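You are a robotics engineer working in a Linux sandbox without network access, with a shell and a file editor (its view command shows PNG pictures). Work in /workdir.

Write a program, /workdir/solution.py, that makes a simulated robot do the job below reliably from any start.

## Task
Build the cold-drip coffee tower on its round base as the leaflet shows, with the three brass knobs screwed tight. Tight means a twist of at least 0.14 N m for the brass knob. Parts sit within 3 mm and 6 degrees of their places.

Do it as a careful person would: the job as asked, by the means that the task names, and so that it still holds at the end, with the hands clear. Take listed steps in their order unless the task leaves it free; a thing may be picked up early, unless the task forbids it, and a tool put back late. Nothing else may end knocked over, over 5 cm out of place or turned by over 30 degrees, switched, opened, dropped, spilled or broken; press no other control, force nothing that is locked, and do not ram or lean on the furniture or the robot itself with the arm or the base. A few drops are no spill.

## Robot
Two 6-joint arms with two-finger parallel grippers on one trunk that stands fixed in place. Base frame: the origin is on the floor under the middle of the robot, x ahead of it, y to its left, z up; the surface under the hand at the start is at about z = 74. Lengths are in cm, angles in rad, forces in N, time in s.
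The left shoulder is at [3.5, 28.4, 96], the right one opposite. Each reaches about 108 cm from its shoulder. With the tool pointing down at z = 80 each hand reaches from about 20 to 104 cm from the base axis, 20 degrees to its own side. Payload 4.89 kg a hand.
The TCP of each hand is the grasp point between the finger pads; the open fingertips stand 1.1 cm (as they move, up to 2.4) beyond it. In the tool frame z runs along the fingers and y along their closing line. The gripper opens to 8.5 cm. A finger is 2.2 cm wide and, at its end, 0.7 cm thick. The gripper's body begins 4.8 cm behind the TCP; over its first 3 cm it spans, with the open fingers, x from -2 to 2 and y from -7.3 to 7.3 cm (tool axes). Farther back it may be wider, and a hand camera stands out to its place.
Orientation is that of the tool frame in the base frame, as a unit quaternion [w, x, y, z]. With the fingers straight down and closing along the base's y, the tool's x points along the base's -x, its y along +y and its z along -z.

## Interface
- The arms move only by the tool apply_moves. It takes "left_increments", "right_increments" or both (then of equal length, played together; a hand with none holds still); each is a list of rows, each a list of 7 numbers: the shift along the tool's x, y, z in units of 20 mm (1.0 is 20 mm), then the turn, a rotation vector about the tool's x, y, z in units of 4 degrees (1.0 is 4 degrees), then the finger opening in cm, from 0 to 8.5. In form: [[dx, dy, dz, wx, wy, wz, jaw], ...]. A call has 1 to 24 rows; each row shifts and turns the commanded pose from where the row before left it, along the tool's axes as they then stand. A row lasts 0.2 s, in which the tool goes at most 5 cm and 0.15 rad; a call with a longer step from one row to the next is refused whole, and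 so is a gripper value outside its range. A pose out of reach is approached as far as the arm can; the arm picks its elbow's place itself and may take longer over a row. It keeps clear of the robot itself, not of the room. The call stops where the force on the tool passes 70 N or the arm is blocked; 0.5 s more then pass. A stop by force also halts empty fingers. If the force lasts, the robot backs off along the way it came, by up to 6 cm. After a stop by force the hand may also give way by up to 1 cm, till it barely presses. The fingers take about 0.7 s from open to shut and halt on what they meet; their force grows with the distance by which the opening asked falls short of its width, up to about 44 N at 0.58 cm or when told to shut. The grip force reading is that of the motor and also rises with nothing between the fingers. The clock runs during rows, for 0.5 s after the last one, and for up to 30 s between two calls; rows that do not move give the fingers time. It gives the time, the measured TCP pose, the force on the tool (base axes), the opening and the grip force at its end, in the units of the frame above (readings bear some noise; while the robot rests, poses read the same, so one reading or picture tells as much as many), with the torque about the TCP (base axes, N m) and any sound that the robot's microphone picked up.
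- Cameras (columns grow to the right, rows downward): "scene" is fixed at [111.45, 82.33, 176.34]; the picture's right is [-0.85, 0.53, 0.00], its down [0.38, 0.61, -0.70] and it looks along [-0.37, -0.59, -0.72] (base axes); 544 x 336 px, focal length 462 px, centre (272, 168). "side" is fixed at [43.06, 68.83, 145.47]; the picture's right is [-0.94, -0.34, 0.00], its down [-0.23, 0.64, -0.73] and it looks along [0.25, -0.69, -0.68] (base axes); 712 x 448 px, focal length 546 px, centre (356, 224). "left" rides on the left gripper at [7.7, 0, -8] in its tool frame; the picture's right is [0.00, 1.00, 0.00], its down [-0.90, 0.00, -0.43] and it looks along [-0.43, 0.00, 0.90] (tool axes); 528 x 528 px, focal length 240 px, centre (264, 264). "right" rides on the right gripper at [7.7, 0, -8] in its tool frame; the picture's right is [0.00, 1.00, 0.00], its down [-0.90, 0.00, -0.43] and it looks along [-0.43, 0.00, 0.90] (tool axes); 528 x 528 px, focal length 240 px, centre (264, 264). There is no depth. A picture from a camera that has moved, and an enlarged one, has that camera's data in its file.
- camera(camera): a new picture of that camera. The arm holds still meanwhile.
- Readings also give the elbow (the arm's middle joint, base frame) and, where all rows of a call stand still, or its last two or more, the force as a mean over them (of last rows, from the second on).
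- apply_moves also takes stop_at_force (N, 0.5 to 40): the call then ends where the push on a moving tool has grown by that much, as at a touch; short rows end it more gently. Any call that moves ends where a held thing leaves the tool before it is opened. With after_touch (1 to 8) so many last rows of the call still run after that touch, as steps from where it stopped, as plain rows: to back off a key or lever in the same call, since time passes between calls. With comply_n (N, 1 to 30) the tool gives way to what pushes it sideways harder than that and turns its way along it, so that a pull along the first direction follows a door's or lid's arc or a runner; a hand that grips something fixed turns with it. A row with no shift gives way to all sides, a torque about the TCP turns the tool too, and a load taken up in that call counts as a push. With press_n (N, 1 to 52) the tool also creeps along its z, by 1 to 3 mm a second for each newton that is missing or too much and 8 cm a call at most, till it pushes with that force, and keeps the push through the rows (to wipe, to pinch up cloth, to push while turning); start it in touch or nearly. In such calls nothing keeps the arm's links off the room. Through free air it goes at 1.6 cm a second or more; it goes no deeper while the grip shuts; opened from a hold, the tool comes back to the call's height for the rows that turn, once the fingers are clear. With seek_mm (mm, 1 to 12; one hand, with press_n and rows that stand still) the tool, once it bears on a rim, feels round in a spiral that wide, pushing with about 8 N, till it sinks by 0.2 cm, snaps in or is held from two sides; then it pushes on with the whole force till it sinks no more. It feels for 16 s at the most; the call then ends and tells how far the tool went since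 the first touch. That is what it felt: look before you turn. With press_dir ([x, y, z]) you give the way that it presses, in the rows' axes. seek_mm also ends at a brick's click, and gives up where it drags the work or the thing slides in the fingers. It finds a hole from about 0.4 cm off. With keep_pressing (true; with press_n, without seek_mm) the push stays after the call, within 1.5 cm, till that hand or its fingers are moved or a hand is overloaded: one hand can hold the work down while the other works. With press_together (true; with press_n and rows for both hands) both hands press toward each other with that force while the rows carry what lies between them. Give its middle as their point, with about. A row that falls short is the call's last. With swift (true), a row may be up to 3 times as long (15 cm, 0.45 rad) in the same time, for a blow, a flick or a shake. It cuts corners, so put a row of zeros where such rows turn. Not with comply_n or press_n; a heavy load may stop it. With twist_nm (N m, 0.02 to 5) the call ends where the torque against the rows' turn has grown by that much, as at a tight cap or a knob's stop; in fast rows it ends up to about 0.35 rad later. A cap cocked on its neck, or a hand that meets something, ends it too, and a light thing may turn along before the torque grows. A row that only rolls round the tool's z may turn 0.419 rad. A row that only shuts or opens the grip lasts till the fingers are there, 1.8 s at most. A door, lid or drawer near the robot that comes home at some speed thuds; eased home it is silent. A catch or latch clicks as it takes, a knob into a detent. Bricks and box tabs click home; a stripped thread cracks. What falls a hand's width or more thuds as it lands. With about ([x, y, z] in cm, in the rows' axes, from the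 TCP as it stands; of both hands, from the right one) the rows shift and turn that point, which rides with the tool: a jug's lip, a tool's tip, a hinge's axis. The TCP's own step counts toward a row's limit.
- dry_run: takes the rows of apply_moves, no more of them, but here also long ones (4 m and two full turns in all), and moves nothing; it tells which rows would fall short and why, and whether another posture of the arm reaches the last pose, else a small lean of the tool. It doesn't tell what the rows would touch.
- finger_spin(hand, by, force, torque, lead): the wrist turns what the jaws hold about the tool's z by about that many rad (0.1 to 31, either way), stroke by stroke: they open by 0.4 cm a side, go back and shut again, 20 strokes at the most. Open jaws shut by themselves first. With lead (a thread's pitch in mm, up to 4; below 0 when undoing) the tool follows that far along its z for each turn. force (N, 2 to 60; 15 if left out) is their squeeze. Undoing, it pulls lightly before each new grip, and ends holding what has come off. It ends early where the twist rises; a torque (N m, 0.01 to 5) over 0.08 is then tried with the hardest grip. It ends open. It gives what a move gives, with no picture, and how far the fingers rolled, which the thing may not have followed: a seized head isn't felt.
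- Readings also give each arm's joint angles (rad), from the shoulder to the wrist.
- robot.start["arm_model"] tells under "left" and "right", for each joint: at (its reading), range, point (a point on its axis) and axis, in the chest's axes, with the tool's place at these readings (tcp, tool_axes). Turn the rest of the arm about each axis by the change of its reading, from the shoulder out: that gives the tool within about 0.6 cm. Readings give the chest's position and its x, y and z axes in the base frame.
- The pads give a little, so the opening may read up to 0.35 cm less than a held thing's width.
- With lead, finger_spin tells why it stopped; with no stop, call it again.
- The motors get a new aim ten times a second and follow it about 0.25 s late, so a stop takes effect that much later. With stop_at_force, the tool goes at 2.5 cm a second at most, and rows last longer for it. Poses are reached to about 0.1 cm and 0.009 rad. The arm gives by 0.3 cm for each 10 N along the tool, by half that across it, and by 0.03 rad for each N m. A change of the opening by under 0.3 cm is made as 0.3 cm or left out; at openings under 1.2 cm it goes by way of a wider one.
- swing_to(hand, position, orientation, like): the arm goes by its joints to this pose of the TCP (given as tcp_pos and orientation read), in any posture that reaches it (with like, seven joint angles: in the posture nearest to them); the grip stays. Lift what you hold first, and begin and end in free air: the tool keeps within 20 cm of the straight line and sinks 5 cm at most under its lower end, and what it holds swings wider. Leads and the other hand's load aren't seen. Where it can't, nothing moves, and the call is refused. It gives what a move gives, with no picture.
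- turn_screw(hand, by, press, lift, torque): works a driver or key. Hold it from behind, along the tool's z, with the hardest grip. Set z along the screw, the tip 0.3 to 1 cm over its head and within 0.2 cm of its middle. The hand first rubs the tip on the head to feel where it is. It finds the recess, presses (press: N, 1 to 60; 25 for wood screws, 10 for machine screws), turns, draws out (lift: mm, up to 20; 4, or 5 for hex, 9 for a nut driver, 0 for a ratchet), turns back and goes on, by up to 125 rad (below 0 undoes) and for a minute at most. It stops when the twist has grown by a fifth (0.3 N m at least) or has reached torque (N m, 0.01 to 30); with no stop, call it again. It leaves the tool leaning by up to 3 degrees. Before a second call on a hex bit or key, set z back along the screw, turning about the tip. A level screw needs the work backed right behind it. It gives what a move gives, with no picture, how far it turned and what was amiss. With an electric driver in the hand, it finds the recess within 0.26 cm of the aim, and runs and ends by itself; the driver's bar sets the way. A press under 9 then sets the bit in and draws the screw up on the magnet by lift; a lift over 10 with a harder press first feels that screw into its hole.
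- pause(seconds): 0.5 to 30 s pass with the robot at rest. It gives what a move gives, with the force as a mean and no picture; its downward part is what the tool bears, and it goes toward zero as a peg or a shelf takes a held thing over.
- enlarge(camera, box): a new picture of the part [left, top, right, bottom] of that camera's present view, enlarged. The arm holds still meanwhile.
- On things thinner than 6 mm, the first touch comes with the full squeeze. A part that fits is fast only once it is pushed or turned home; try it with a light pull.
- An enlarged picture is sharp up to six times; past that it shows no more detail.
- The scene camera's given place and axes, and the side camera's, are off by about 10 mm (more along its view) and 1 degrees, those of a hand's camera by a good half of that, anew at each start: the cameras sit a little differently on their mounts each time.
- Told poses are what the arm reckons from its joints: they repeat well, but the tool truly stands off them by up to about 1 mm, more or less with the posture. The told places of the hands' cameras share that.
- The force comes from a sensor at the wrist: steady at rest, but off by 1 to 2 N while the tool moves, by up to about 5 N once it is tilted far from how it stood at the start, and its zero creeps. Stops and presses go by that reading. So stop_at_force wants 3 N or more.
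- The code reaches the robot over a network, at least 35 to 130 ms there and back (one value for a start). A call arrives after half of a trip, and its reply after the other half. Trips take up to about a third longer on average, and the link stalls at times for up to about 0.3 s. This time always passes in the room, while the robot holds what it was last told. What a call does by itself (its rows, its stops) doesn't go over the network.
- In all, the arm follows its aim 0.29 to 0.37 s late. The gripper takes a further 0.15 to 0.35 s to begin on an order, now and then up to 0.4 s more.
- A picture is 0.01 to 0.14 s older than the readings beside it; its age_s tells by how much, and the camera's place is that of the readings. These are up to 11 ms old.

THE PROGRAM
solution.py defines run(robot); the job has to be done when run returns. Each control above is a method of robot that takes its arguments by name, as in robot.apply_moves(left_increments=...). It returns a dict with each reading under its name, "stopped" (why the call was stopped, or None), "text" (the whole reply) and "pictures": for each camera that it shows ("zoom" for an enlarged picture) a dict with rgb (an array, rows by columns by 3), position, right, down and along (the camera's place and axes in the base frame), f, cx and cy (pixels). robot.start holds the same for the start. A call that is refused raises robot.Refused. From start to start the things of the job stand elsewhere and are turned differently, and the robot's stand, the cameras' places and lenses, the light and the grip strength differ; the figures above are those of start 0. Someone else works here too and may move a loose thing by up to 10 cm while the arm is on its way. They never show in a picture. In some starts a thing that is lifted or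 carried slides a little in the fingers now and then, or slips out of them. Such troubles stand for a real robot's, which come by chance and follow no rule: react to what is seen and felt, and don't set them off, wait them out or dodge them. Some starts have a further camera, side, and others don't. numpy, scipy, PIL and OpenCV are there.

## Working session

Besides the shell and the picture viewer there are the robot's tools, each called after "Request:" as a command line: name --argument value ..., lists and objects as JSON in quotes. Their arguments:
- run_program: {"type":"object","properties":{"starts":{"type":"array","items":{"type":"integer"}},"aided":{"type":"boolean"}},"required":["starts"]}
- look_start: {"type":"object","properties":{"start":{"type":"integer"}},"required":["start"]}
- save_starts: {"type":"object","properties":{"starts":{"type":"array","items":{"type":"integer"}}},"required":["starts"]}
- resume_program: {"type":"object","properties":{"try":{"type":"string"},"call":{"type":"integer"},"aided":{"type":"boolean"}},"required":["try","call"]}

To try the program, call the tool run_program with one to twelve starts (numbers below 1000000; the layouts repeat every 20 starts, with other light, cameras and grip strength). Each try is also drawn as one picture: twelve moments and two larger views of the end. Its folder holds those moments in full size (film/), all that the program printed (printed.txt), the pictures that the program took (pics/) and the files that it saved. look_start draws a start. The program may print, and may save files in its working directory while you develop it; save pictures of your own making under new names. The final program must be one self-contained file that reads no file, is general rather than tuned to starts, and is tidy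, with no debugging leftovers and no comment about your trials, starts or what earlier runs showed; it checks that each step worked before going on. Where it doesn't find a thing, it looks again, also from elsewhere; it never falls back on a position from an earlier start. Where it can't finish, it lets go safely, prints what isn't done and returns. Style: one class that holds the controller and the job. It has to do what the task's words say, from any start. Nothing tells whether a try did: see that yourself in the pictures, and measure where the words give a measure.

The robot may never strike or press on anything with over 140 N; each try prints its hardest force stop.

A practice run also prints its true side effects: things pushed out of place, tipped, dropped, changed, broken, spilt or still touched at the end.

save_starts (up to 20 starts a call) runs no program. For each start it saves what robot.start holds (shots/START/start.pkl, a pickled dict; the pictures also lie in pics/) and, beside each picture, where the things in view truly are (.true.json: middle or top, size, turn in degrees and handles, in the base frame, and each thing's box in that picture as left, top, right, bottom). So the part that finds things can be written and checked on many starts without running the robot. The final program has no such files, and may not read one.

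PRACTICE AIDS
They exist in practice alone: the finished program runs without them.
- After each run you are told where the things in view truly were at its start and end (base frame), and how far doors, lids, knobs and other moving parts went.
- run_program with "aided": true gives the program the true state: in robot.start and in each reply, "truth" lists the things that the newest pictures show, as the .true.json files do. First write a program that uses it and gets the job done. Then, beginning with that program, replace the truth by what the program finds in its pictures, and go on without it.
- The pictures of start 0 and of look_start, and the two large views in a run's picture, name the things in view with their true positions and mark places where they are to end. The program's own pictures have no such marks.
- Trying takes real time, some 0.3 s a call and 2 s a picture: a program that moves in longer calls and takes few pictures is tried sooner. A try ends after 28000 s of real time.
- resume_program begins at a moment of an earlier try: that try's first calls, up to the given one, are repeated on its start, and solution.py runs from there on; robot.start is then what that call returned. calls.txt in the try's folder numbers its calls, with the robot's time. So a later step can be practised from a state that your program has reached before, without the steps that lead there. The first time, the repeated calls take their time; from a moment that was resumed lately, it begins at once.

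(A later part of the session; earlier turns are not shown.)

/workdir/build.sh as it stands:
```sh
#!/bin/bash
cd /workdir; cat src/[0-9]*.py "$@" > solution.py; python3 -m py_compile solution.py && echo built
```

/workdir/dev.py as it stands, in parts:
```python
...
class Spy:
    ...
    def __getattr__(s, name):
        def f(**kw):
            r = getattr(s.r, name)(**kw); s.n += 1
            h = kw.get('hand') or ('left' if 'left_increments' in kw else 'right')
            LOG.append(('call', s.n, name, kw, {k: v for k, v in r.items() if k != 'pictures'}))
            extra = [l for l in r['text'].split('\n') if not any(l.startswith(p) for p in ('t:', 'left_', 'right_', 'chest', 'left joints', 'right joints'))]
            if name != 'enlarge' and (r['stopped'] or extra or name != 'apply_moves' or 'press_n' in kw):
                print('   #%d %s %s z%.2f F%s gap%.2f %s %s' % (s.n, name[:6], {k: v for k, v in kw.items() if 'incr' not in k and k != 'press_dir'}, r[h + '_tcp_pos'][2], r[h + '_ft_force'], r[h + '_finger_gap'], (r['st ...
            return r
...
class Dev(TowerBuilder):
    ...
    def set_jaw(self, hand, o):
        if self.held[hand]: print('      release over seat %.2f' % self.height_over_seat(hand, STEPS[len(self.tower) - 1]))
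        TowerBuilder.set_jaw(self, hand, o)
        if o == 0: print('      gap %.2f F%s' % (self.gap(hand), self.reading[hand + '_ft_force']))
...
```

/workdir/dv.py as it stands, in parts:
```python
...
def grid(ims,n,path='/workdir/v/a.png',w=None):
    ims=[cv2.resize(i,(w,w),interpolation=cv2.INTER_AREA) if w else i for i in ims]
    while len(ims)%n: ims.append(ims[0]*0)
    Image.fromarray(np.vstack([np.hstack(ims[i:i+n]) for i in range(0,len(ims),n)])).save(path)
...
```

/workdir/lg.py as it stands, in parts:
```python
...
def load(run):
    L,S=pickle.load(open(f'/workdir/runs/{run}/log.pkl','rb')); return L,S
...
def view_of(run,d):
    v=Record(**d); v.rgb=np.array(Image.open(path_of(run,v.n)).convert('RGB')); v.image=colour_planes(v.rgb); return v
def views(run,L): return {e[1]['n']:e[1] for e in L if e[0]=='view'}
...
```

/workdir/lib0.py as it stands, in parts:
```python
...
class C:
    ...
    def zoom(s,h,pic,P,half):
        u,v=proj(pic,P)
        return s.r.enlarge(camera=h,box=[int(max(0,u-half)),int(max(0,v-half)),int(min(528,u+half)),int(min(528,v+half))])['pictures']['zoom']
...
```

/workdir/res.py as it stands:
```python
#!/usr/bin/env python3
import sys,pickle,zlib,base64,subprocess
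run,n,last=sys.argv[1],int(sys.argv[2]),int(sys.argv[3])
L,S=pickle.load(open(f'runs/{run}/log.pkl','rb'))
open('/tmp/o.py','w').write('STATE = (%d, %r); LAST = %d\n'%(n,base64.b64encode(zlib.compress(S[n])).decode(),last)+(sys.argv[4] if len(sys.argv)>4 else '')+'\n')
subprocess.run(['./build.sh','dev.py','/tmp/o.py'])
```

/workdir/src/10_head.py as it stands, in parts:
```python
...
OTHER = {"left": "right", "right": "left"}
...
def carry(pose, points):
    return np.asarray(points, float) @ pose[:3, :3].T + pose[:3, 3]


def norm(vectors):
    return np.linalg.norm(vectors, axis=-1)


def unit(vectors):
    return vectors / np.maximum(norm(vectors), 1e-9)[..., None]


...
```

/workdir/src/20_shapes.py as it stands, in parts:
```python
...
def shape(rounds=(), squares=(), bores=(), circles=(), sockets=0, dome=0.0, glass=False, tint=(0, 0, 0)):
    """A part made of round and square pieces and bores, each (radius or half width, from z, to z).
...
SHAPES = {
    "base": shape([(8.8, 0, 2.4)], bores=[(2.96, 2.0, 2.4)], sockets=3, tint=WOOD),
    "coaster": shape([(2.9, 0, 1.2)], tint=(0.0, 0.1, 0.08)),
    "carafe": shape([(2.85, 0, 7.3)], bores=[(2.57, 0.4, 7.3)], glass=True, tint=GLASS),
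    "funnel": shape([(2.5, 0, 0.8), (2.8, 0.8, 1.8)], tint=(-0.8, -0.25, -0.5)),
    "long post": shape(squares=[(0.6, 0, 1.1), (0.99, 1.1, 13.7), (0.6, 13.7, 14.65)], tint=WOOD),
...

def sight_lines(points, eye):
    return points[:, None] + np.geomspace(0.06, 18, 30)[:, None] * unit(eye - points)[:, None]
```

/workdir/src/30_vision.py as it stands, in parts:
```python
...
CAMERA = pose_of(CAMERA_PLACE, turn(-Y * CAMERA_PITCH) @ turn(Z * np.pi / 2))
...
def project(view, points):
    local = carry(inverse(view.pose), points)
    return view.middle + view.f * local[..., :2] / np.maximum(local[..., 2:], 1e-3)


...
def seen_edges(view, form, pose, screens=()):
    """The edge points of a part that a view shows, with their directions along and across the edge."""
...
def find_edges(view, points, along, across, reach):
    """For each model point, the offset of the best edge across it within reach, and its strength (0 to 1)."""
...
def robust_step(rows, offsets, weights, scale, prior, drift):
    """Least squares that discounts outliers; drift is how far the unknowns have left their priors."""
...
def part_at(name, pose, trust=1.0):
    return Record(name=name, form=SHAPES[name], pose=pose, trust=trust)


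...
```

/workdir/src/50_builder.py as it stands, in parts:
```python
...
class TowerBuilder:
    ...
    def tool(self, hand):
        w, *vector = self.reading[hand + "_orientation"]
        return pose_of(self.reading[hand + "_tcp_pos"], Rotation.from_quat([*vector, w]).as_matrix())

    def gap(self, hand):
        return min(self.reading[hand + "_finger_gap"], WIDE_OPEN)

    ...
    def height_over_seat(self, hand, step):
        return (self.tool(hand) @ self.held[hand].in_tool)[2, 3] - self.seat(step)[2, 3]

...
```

View /workdir/v/a.png

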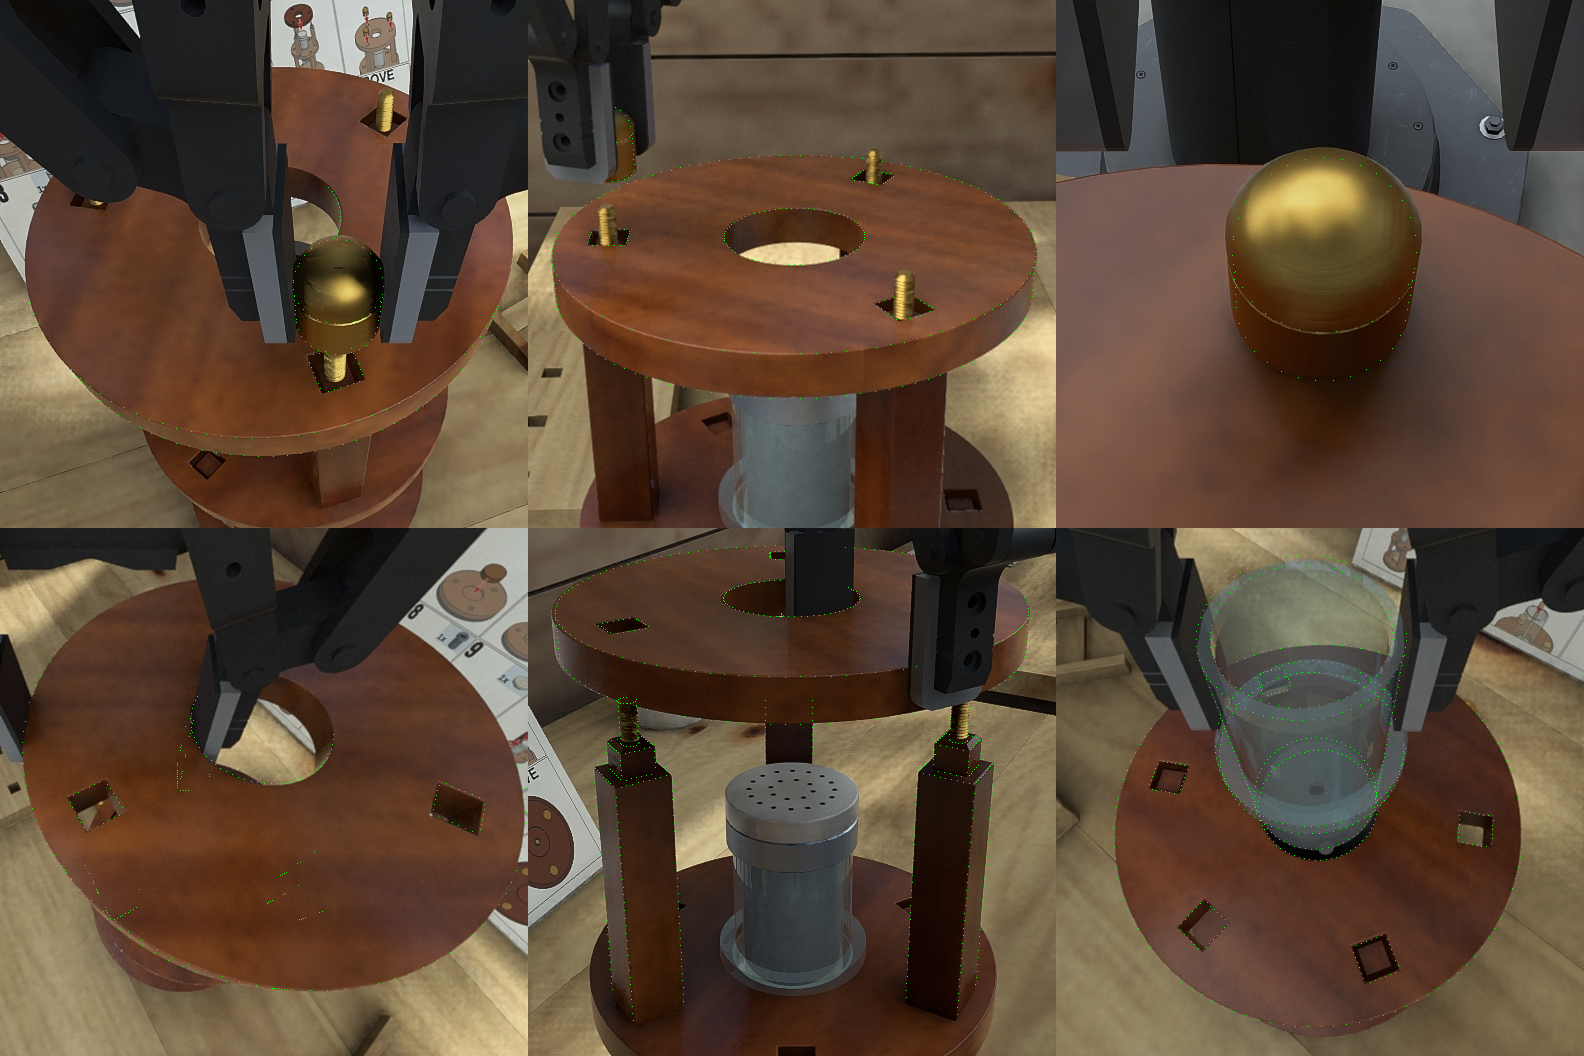

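```bash
cd /workdir && python3 - <<'E'
s=open('dev.py').read()
s=s.replace("r = getattr(s.r, name)(**kw); s.n += 1","t0 = time.time(); r = getattr(s.r, name)(**kw); s.n += 1; r['real'] = time.time() - t0")
open('dev.py','w').write(s)
E
cat > /tmp/x.py <<'E'
def screw(self, hand, step):
    o = OTHER[hand]; part = self.held[hand]
    def peek(tag):
        seat = self.seat(step)
        r = self.robot.enlarge(camera=o, box=BOX[0]) if BOX else None
        if r is None:
            eye = Record(pose=self.tool(o) @ CAMERA @ self.mount[o], f=240, middle=264); u, v = project(eye, seat[:3, 3] + Z)
            BOX.append([int(u - 44), int(v - 44), int(u + 44), int(v + 44)]); r = self.robot.enlarge(camera=o, box=BOX[0])
        print(tag, self.robot.n, [x for x in r.get('truth', []) if 'knob' in x['name']])
    def roll(angle, n, **kw):
        rows = [[0, 0, 0, 0, 0, float(np.degrees(angle / n) / 4), self.jaw[hand]]] * n + [[0, 0, 0, 0, 0, 0, self.jaw[hand]]] * 2
        self.reading = self.robot.apply_moves(**{hand + '_increments': rows}, **kw); r = self.reading
        print('roll %.1f t%.1f over %.3f M%s F%s j6 %.2f gap %.2f %s' % (angle, r['t'], self.height_over_seat(hand, step), r[hand + '_moment'], r[hand + '_ft_force'], r[hand + '_joint angles'][6], self.gap(hand), r['stopped']), r['real'])
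        self.aim[hand] = self.tool(hand); return r['stopped']
    BOX = []
    peek('start')
    self.set_jaw(hand, 1.85)
    st = roll(2.5, 7, press_n=2.0, twist_nm=0.12)
    for k in range(9):
        if st: break
        self.set_jaw(hand, 3.0); roll(-5.0, 13); peek(k); self.set_jaw(hand, 1.85)
        st = roll(5.0, 13, press_n=2.0, twist_nm=0.12)
    self.set_jaw(hand, 3.0); roll(0.001, 1); peek('end')
    self.reading = self.robot.finger_spin(hand=hand, by=6.0, force=15.0, torque=0.2, lead=1.0); print(self.reading['t'], self.reading['real'])
    self.aim[hand] = self.tool(hand); peek('spun')
Dev.screw = screw
E
./res.py 012_start1 337 15 "$(cat /tmp/x.py)"
```

```text
built
```

Request:
resume_program --try "012_start1" --call 337 --aided true

```text
start 1: the program ran to its end; ended at 727 s after 68 calls; force stops 0; side effects: none; picture: runs/013_start1/film.png
truly, at the start (base frame, cm): tower base middle [66.4, -1.9, 75.2], turned -103.0 degrees; long post middle [63.7, 31.9, 83.2], turned -102.0 degrees; long post middle [62.4, 26.1, 83.2], turned -102.0 degrees; long post middle [61.2, 20.2, 83.2], turned -102.0 degrees; short post middle [57.8, 33.2, 82.4], turned -102.0 degrees; short post middle [56.6, 27.3, 82.4], turned -102.0 degrees; short post middle [55.3, 21.5, 82.4], turned -102.0 degrees; middle shelf middle [76.2, 26.2, 76.3], turned -105.0 degrees; top shelf middle [75.2, -30.1, 76.0], turned -104.0 degrees; cork coaster middle [83.5, 6.0, 74.6], turned -46.0 degrees; drip carafe middle [51.9, -2.8, 77.6], turned -94.0 degrees; funnel lid middle [45.3, -11.2, 74.9], turned 49.0 degrees; brew cylinder middle [52.3, -24.9, 78.3], turned 99.0 degrees; coffee basket middle [43.0, -23.5, 77.3], turned -117.0 degrees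; shower disk middle [62.3, -40.9, 74.8], turned 44.0 degrees; water flask middle [47.6, -33.0, 79.0], turned 163.0 degrees
truly, at the end (base frame, cm): tower base middle [66.4, -1.9, 75.2], turned -103.0 degrees; long post middle [62.2, -6.4, 82.7], turned -43.0 degrees; long post middle [64.6, 4.0, 82.6], turned -164.0 degrees; long post middle [72.4, -3.3, 82.7], turned -104.0 degrees; short post middle [70.7, 2.6, 95.8], turned -45.0 degrees; short post middle [60.4, -0.4, 95.8], turned 162.0 degrees; short post middle [68.2, -7.9, 95.8], turned -164.0 degrees; middle shelf middle [66.4, -1.9, 89.6], turned -104.0 degrees; top shelf middle [66.4, -1.9, 100.5], turned -44.0 degrees; cork coaster middle [66.5, -2.0, 76.6], turned -59.0 degrees; drip carafe middle [66.6, -2.0, 80.8], turned -87.0 degrees; funnel lid middle [66.6, -2.0, 84.7], turned 56.0 degrees; brew cylinder middle [66.4, -1.9, 91.0], turned 105.0 degrees; coffee basket middle [66.5, -2.0, 93.2], turned -110.0 degrees; water flask middle [47.6, -33.0, 79.0], turned 163.0 degrees; valve stem middle [61.7, 36.7, 81.1], turned -102.0 degrees
980809211730957
3 375 []
      release over seat 0.15
   #377 apply_ {'press_n': 2.0, 'twist_nm': 0.12} z104.04 F[-0.1, 0.1, 2.7] gap2.03  
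roll 5.0 t666.1 over 0.081 M[-0.01, -0.05, 0.0] F[-0.1, 0.1, 2.7] j6 -2.61 gap 2.03 None 17.388740062713623
      release over seat 0.08
roll -5.0 t671.2 over 0.021 M[0.0, 0.0, -0.03] F[0.2, 0.0, 0.0] j6 2.39 gap 2.97 None 2.3850314617156982
4 380 []
      release over seat 0.02
   #382 apply_ {'press_n': 2.0, 'twist_nm': 0.12} z103.91 F[-0.1, 0.2, 3.2] gap2.06  
roll 5.0 t677.8 over -0.050 M[-0.02, 0.0, 0.0] F[-0.1, 0.2, 3.2] j6 -2.61 gap 2.06 None 22.078453540802002
      release over seat -0.05
roll -5.0 t682.9 over -0.120 M[-0.02, 0.02, 0.0] F[0.3, 0.2, 0.4] j6 2.39 gap 3.04 None 2.4468319416046143
5 385 []
      release over seat -0.12
   #387 apply_ {'press_n': 2.0, 'twist_nm': 0.12} z103.76 F[-0.1, 0.2, 3.1] gap2.03  
roll 5.0 t688.5 over -0.200 M[-0.02, -0.03, 0.01] F[-0.1, 0.2, 3.1] j6 -2.61 gap 2.03 None 18.444645643234253
      release over seat -0.20
roll -5.0 t693.6 over -0.310 M[-0.05, 0.02, 0.0] F[0.2, 0.3, 0.4] j6 2.39 gap 2.97 None 2.522979974746704
6 390 []
      release over seat -0.31
   #392 apply_ {'press_n': 2.0, 'twist_nm': 0.12} z103.59 F[0.2, -0.1, 2.9] gap2.03  
roll 5.0 t699.2 over -0.370 M[0.01, 0.03, 0.04] F[0.2, -0.1, 2.9] j6 -2.61 gap 2.03 None 19.655203104019165
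      release over seat -0.37
roll -5.0 t704.1 over -0.400 M[0.0, 0.04, -0.01] F[0.3, 0.0, 0.3] j6 2.40 gap 3.01 None 8.201200246810913
7 395 []
      release over seat -0.40
   #397 apply_ {'press_n': 2.0, 'twist_nm': 0.12} z103.69 F[-0.5, -0.5, 1.9] gap2.03 stopped in row 3 ( stopped in row 3 (left hand): the torque grew by the amount asked; the commanded pose is now the measured one
roll 5.0 t707.0 over -0.269 M[-0.22, -0.06, -0.19] F[-0.5, -0.5, 1.9] j6 1.89 gap 2.03 stopped in row 3 (left hand): the torque grew by the amount asked; the commanded pose is now the measured one 6.12861442565918
      release over seat -0.27
roll 0.0 t709.7 over -0.300 M[-0.07, -0.06, -0.01] F[-0.3, 0.4, 0.3] j6 1.91 gap 3.01 None 0.861539363861084
end 400 []
   #401 finger {'hand': 'left', 'by': 6.0, 'force': 15.0, 'torque': 0.2, 'lead': 1.0} z103.76 F[0.0, 0.4, 0.1] gap3.25 the twist at the w fingers rolled: 0.209 | strokes: 2 | stopped: the twist at the wrist rose to the torque asked for
723.7 38.61780667304993
spun 402 []
      release over seat -0.20
      fit knob [405] q0.82 d[-0.24 -0.4  -0.  ] r[ 0. -0. -0.]
calls 405 real 322 s cpu 2
```

```bash
cd /workdir; grep -E "^roll|over seat|start" runs/013_start1/printed.txt | grep -v release | head -12 | cut -c1-140; python3 - <<'E'
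from lg import *
L,S=load('013_start1')
t=None
for e in L:
    if e[0]=='call':
        r=e[4]; print(e[1],e[2][:5],'sim %.1f'%(r['t']-t if t and 't' in r else 0),'real %.1f'%r['real'],end=' | '); t=r.get('t',t)
fs=sorted(glob.glob('runs/013_start1/pics/*zoom.png'))[-12:-1]
grid([np.array(Image.open(f).convert('RGB'))[::-1,::-1][120:420,120:420] for f in fs],6)
print([e[4].get('truth') for e in L if e[0]=='call'][-1])
E
```

```text
      over seat 0.63
start 355 []
roll 2.5 t622.6 over 0.591 M[-0.01, -0.01, -0.01] F[0.5, 0.0, 0.5] j6 -2.61 gap 2.06 None 11.541285037994385
roll -5.0 t628.0 over 0.550 M[0.01, -0.04, -0.01] F[-0.1, -0.1, 0.5] j6 2.40 gap 3.01 None 2.2712244987487793
roll 5.0 t633.6 over 0.480 M[-0.08, -0.01, 0.0] F[0.1, 0.6, 3.3] j6 -2.61 gap 2.06 None 15.53124213218689
roll -5.0 t638.8 over 0.401 M[-0.08, -0.01, -0.01] F[0.0, 0.4, 0.7] j6 2.39 gap 2.97 None 2.425820827484131
roll 5.0 t644.6 over 0.330 M[-0.01, -0.1, 0.02] F[-0.4, -0.1, 3.1] j6 -2.61 gap 2.06 None 17.224541664123535
roll -5.0 t649.7 over 0.281 M[0.0, -0.05, -0.01] F[-0.2, -0.1, 0.5] j6 2.39 gap 3.04 None 2.2656490802764893
roll 5.0 t655.4 over 0.200 M[0.01, -0.02, 0.01] F[0.1, -0.1, 2.7] j6 -2.62 gap 2.03 None 16.66569447517395
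roll -5.0 t660.5 over 0.151 M[0.03, -0.02, 0.0] F[-0.1, -0.3, 0.1] j6 2.39 gap 3.01 None 2.2980809211730957
roll 5.0 t666.1 over 0.081 M[-0.01, -0.05, 0.0] F[-0.1, 0.1, 2.7] j6 -2.61 gap 2.03 None 17.388740062713623
roll -5.0 t671.2 over 0.021 M[0.0, 0.0, -0.03] F[0.2, 0.0, 0.0] j6 2.39 gap 2.97 None 2.3850314617156982
338 apply sim 0.0 real 2.4 | 339 apply sim 3.4 real 2.0 | 340 enlar sim 0.0 real 0.5 | 341 apply sim 1.3 real 0.8 | 342 apply sim 2.5 real 1.7 | 343 enlar sim 0.0 real 0.5 | 344 apply sim 1.3 real 0.8 | 345 apply sim 2.3 real 2.0 | 346 apply sim 1.3 real 1.4 | 347 apply sim 5.8 real 6.8 | 348 enlar sim 0.0 real 1.0 | 349 enlar sim 0.0 real 0.7 | 350 apply sim 1.7 real 1.6 | 351 enlar sim 0.0 real 0.6 | 352 enlar sim 0.0 real 0.6 | 353 apply sim 1.6 real 1.7 | 354 apply sim 3.7 real 8.2 | 355 enlar sim 0.0 real 0.8 | 356 apply sim 1.7 real 6.3 | 357 apply sim 2.6 real 11.5 | 358 apply sim 1.6 real 3.4 | 359 apply sim 3.8 real 2.3 | 360 enlar sim 0.0 real 0.5 | 361 apply sim 1.6 real 3.8 | 362 apply sim 4.0 real 15.5 | 363 apply sim 1.4 real 3.0 | 364 apply sim 3.8 real 2.4 | 365 enlar sim 0.0 real 0.5 | 366 apply sim 1.8 real 4.0 | 367 apply sim 4.0 real 17.2 | 368 apply sim 1.4 real 2.7 | 369 apply sim 3.7 real 2.3 | 370 enlar sim 0.0 real 0.5 | 371 apply sim 1.7 real 3.7 | 372 apply sim 4.0 real 16.7 | 373 apply sim 1.3 real 2.8 | 374 apply sim 3.8 real 2.3 | 375 enlar sim 0.0 real 0.5 | 376 apply sim 1.6 real 4.0 | 377 apply sim 4.0 real 17.4 | 378 apply sim 1.4 real 3.0 | 379 apply sim 3.7 real 2.4 | 380 enlar sim 0.0 real 0.6 | 381 apply sim 1.7 real 4.1 | 382 apply sim 4.9 real 22.1 | 383 apply sim 1.3 real 3.4 | 384 apply sim 3.8 real 2.4 | 385 enlar sim 0.0 real 0.5 | 386 apply sim 1.6 real 4.1 | 387 apply sim 4.0 real 18.4 | 388 apply sim 1.4 real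 3.0 | 389 apply sim 3.7 real 2.5 | 390 enlar sim 0.0 real 0.5 | 391 apply sim 1.6 real 4.3 | 392 apply sim 4.0 real 19.7 | 393 apply sim 1.2 real 4.9 | 394 apply sim 3.7 real 8.2 | 395 enlar sim 0.0 real 0.6 | 396 apply sim 1.7 real 4.8 | 397 apply sim 1.2 real 6.1 | 398 apply sim 1.3 real 4.6 | 399 apply sim 1.4 real 0.9 | 400 enlar sim 0.0 real 0.5 | 401 finge sim 14.0 real 38.6 | 402 enlar sim 0.0 real 0.6 | 403 apply sim 1.7 real 1.0 | 404 apply sim 1.4 real 0.9 | 405 enlar sim 0.0 real 0.5 | [{'name': 'tower base', 'centre': [66.4, -1.9, 75.2], 'size': [17.6, 17.6, 2.4], 'yaw': -103.0, 'tilt': 0, 'foot_top_z': [74.0, 76.4]}, {'name': 'long post', 'centre': [62.2, -6.4, 82.7], 'size': [2.0, 2.0, 14.7], 'yaw': -43.0, 'tilt': 0, 'foot_top_z': [75.3, 90.0]}, {'name': 'long post', 'centre': [64.6, 4.0, 82.6], 'size': [2.0, 2.0, 14.7], 'yaw': -164.0, 'tilt': 0, 'foot_top_z': [75.3, 90.0]}, {'name': 'long post', 'centre': [72.4, -3.3, 82.7], 'size': [2.0, 2.0, 14.7], 'yaw': -104.0, 'tilt': 0, 'foot_top_z': [75.3, 90.0]}, {'name': 'short post', 'centre': [70.7, 2.6, 95.8], 'size': [2.0, 2.0, 13.1], 'yaw': -45.0, 'tilt': 0, 'foot_top_z': [89.2, 102.3]}, {'name': 'short post', 'centre': [60.4, -0.4, 95.8], 'size': [2.0, 2.0, 13.1], 'yaw': 162.0, 'tilt': 0, 'foot_top_z': [89.2, 102.3]}, {'name': 'short post', 'centre': [68.2, -7.9, 95.8], 'size': [2.0, 2.0, 13.1], 'yaw': -164.0, 'tilt': 0, 'foot_top_z': [89.2, 102.3]}, {'name': 'middle shelf', 'centre': [66.4, -1.9, 89.6], 'size': [15.9, 15.9, 1.4], 'yaw': -104.0, 'tilt': 0, 'foot_top_z': [88.9, 90.3]}, {'name': 'top shelf', 'centre': [66.4, -1.9, 100.5], 'size': [15.9, 15.9, 1.4], 'yaw': -44.0, 'tilt': 0, 'foot_top_z': [99.8, 101.2]}, {'name': 'cork coaster', 'centre': [66.5, -2.0, 76.6], 'size': [5.8, 5.8, 1.2], 'yaw': -59.0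, 'tilt': 0, 'foot_top_z': [76.0, 77.2]}, {'name': 'drip carafe', 'centre': [66.6, -2.0, 80.8], 'size': [5.8, 5.8, 7.3], 'yaw': -87.0, 'tilt': 0, 'foot_top_z': [77.2, 84.5]}, {'name': 'funnel lid', 'centre': [66.6, -2.0, 84.7], 'size': [5.6, 5.6, 1.8], 'yaw': 56.0, 'tilt': 0, 'foot_top_z': [83.8, 85.6]}, {'name': 'brew cylinder', 'centre': [66.4, -1.9, 91.0], 'size': [5.6, 5.6, 8.6], 'yaw': 105.0, 'tilt': 0, 'foot_top_z': [86.7, 95.3]}, {'name': 'coffee basket', 'centre': [66.5, -2.0, 93.2], 'size': [4.8, 4.8, 6.7], 'yaw': -110.0, 'tilt': 0, 'foot_top_z': [89.8, 96.5]}, {'name': 'shower disk', 'centre': [66.5, -2.0, 96.6], 'size': [5.0, 5.0, 1.6], 'yaw': 70.0, 'tilt': 0, 'foot_top_z': [95.8, 97.4]}, {'name': 'water flask', 'centre': [47.6, -33.0, 79.0], 'size': [5.7, 5.7, 10.0], 'yaw': 163.0, 'tilt': 0, 'foot_top_z': [74.0, 84.0]}]
```

View /workdir/v/a.png

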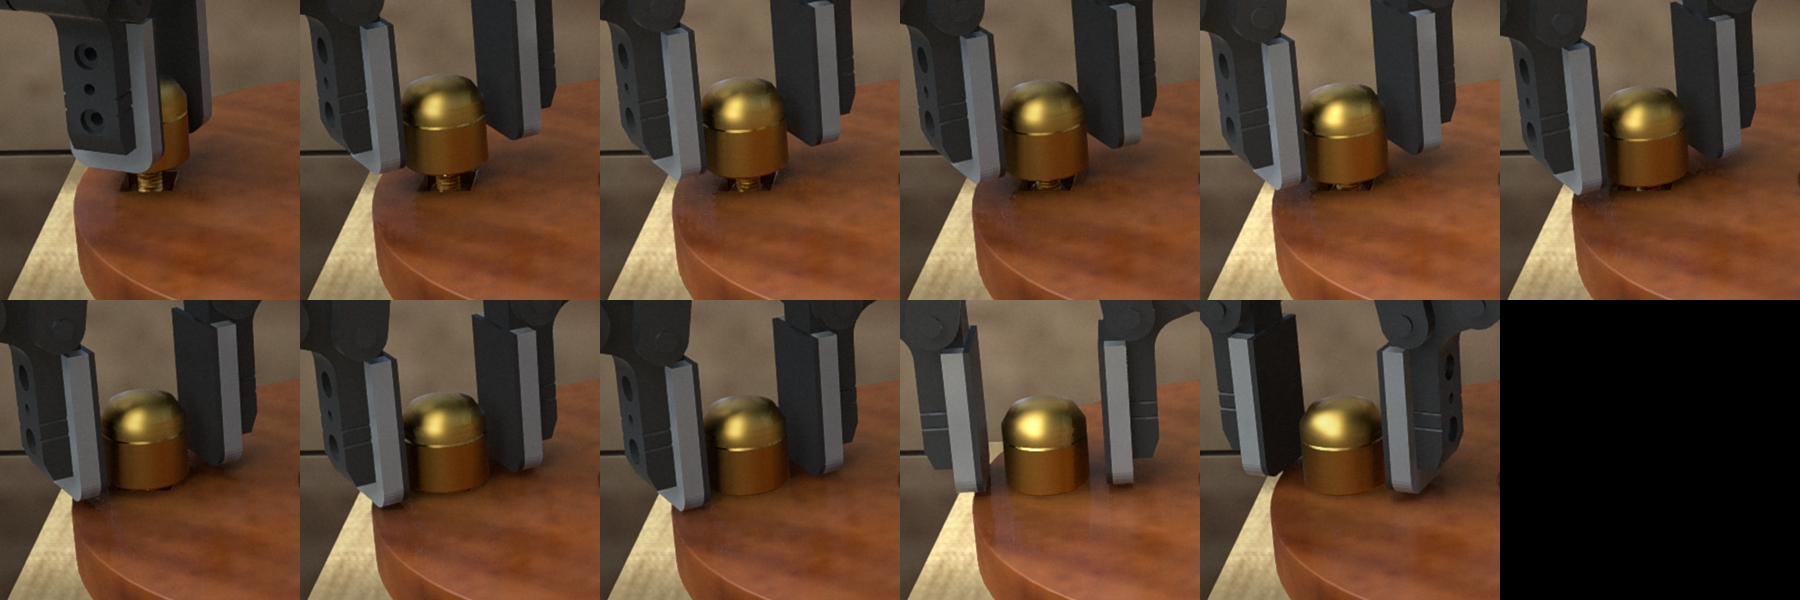

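```bash
cd /workdir
python3 - <<'E'
s=open('/workdir/src/20_shapes.py').read()
s=s.replace('''def sight_lines(points, eye):
    return points[:, None] + np.geomspace(0.06, 18, 30)[:, None] * unit(eye - points)[:, None]
''','''def sight_lines(points, eye):
    distances = np.concatenate([np.geomspace(0.06, 3, 16), np.arange(3.8, 24, 0.8)])
    return points[:, None] + np.minimum(distances, norm(eye - points)[:, None])[..., None] * unit(eye - points)[:, None]
''')
open('/workdir/src/20_shapes.py','w').write(s)
E
cat > refine.py <<'E'
from lg import *
import sys
MODELS={
'base':(dict(R=8.8,r=2.96,h=2.4,b=2.0),lambda R,r,h,b:shape([(R,0,h)],bores=[(r,b,h)],circles=[(r,b)][:0],sockets=3)),
'coaster':(dict(R=2.9,h=1.2),lambda R,h:shape([(R,0,h)])),
'carafe':(dict(R=2.85,r=2.57,h=7.3),lambda R,r,h:shape([(R,0,h)],bores=[(r,.4,h)],glass=True)),
'funnel':(dict(r=2.5,s=.8,R=2.8,h=1.8),lambda r,s,R,h:shape([(r,0,s),(R,s,h)])),
'long post':(dict(t=.6,a=1.1,w=.99,b=13.7,h=14.65),lambda t,a,w,b,h:shape(squares=[(t,0,a),(w,a,b),(t,b,h)])),
'middle shelf':(dict(R=7.95,r=2.35,h=1.4),lambda R,r,h:shape([(R,0,h)],bores=[(r,0,h)],sockets=6)),
'top shelf':(dict(R=7.95,r=2.35,h=1.4),lambda R,r,h:shape([(R,0,h)],bores=[(r,0,h)],sockets=3)),
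'brew cylinder':(dict(R=2.27,h=8.6,F=2.85,a=3.5,b=4.0,r=1.97,f=0.),lambda R,h,F,a,b,r,f:shape([(R,f,h),(F,a,b)],bores=[(r,.4,h)],glass=True)),
'basket':(dict(r=1.9,f=.2,a=5.6,R=2.5,h=6.7,i=1.85),lambda r,f,a,R,h,i:shape([(r,f,a),(R,a,h)],bores=[(i,5.4,h)])),
'shower disk':(dict(r=1.78,s=.75,R=2.5,h=1.6),lambda r,s,R,h:shape([(r,0,s),(R,s,h)])),
'short post':(dict(t=.6,a=1.1,w=.99,b=10.6,c=11.55,s=.3,h=13.1),lambda t,a,w,b,c,s,h:shape([(s,c,h)],[(t,0,a),(w,a,b),(t,b,c)])),
'knob':(dict(R=1.0,h=1.27,d=1.0),lambda R,h,d:shape([(R,0,h)],dome=d)),
'flask':(dict(n=2.28,a=2.0,R=2.87,h=10.,r=2.57,t=.9,z=4.0,i=.45),lambda n,a,R,h,r,t,z,i:shape([(n,0,a),(R,a,h)],bores=[(r,2.4,h)],circles=[(t,z),(i,z)],glass=True)),
'valve stem':(dict(r=.4,f=.6,a=10.6,R=.6,h=13.),lambda r,f,a,R,h:shape([(r,f,a),(R,a,h)])),
'flask lid':(dict(r=2.5,s=.8,R=2.87,h=1.85,i=.7),lambda r,s,R,h,i:shape([(r,0,s),(R,s,h)],bores=[(i,0,h)])),
}
runs=sys.argv[1].split(','); names=sys.argv[2].split(',') if len(sys.argv)>2 else MODELS
for name in names:
    par,mk=MODELS[name]; keys=list(par); x0=np.array([par[k] for k in keys],float); x=x0.copy()
    E=[]
    for run in runs:
        for e in load(run)[0]:
            if e[0]=='fit' and e[2]==name and e[4][1]>0.35:
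                for v in e[1]: E.append([view_of(run,v),e[4][0].copy(),[part_at(*t) for t in e[8]],np.zeros(3)])
    E=E[:40]
    if not E: continue
    for reach in (.25,.15,.1,.1,.07):
        rows=[];offs=[];ws=[]
        form=mk(*x)
        for k,(v,pose,scr,dr) in enumerate(E):
            P,al,ac=seen_edges(v,form,pose,scr)
            if not len(P): continue
            off,st,ins=find_edges(v,P,al,ac,reach)
            J=np.zeros((len(P),len(x)+3*len(E)))
            for j in range(len(x)):
                y=x.copy(); y[j]+=1e-5; Q=seen_edges(v,mk(*y),pose,scr)[0]
                if len(Q)!=len(P): Q=Q[cdist(P,Q).argmin(1)]
                J[:,j]=np.clip(((Q-P)*ac).sum(1)/1e-5,-2,2)
            J[:,len(x)+3*k:len(x)+3*k+3]=ac
            rows.append(J);offs.append(off);ws.append(st)
        rows=np.vstack(rows);offs=np.concatenate(offs);ws=np.concatenate(ws)
        st=robust_step(rows,offs,ws,.4*reach,np.r_[[.1]*len(x),[.08,.08,.05]*len(E)],np.r_[x-x0,np.concatenate([e[3] for e in E])])
        x+=st[:len(x)]
        for k,e in enumerate(E): d=st[len(x)+3*k:][:3]; e[1][:3,3]+=d; e[3]+=d
    print(name,len(E),' '.join('%s %.2f>%.3f'%(k,a,b) for k,a,b in zip(keys,x0,x)),'q%.2f'%np.mean(ws*(abs(offs)<.04)),'dz %.2f'%np.mean([e[3][2] for e in E]))
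E
time python3 refine.py 012_start1
```

```text
base 20 R 8.80>8.793 r 2.96>2.971 h 2.40>2.411 b 2.00>2.000 q0.77 dz 0.00
coaster 7 R 2.90>2.920 h 1.20>1.146 q0.87 dz 0.01
carafe 11 R 2.85>2.890 r 2.57>2.579 h 7.30>7.315 q0.57 dz 0.01
funnel 7 r 2.50>2.496 s 0.80>0.841 R 2.80>2.870 h 1.80>1.921 q0.70 dz 0.01
long post 27 t 0.60>0.609 a 1.10>1.085 w 0.99>0.965 b 13.70>13.684 h 14.65>14.615 q0.80 dz -0.00
middle shelf 25 R 7.95>7.967 r 2.35>2.372 h 1.40>1.362 q0.80 dz 0.01
top shelf 11 R 7.95>7.971 r 2.35>2.375 h 1.40>1.352 q0.86 dz 0.01
brew cylinder 13 R 2.27>2.291 h 8.60>8.504 F 2.85>2.896 a 3.50>3.493 b 4.00>4.096 r 1.97>1.985 f 0.00>-0.044 q0.60 dz -0.00
basket 11 r 1.90>1.901 f 0.20>0.253 a 5.60>5.585 R 2.50>2.500 h 6.70>6.676 i 1.85>1.824 q0.73 dz 0.00
shower disk 7 r 1.78>1.715 s 0.75>0.748 R 2.50>2.486 h 1.60>1.568 q0.79 dz 0.00
short post 27 t 0.60>0.599 a 1.10>1.090 w 0.99>0.972 b 10.60>10.588 c 11.55>11.546 s 0.30>0.288 h 13.10>13.044 q0.82 dz -0.00
knob 7 R 1.00>1.030 h 1.27>1.284 d 1.00>1.065 q0.91 dz 0.01
real	1m1.542s
user	1m5.707s
sys	0m0.168s
```

```bash
cd /workdir && python3 - <<'E'
from lg import *
run='012_start1'; L,S=load(run); V=views(run,L)
def crop(n,name):
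    e=[e for e in L if e[0]=='fit' and e[2]==name and any(v['n']==n for v in e[1])][-1]
    v=view_of(run,[v for v in e[1] if v['n']==n][0]); f=SHAPES[name]
    px=project(v,carry(e[4][0],f.edges[:,:3])); c=(px.min(0)+px.max(0))/2; s=np.ptp(px,axis=0).max()*1.15
    M=np.array([[440/s,0,220-c[0]*440/s],[0,440/s,220-c[1]*440/s]])
    a=cv2.warpAffine(v.rgb,M,(440,440),flags=cv2.INTER_CUBIC)
    for u,w in ((project(v,seen_edges(v,f,e[4][0])[0][::2])-.5)*440/s+M[:,2]):
        if 0<=u<440 and 0<=w<440: a[int(w),int(u)]=(0,255,0)
    return a[::-1,::-1]
grid([crop(*x) for x in ((66,'carafe'),(86,'funnel'),(190,'brew cylinder'),(218,'basket'),(241,'shower disk'),(264,'short post'),(85,'funnel'),(178,'brew cylinder'))],4)
E
```

```text
(no output)
```

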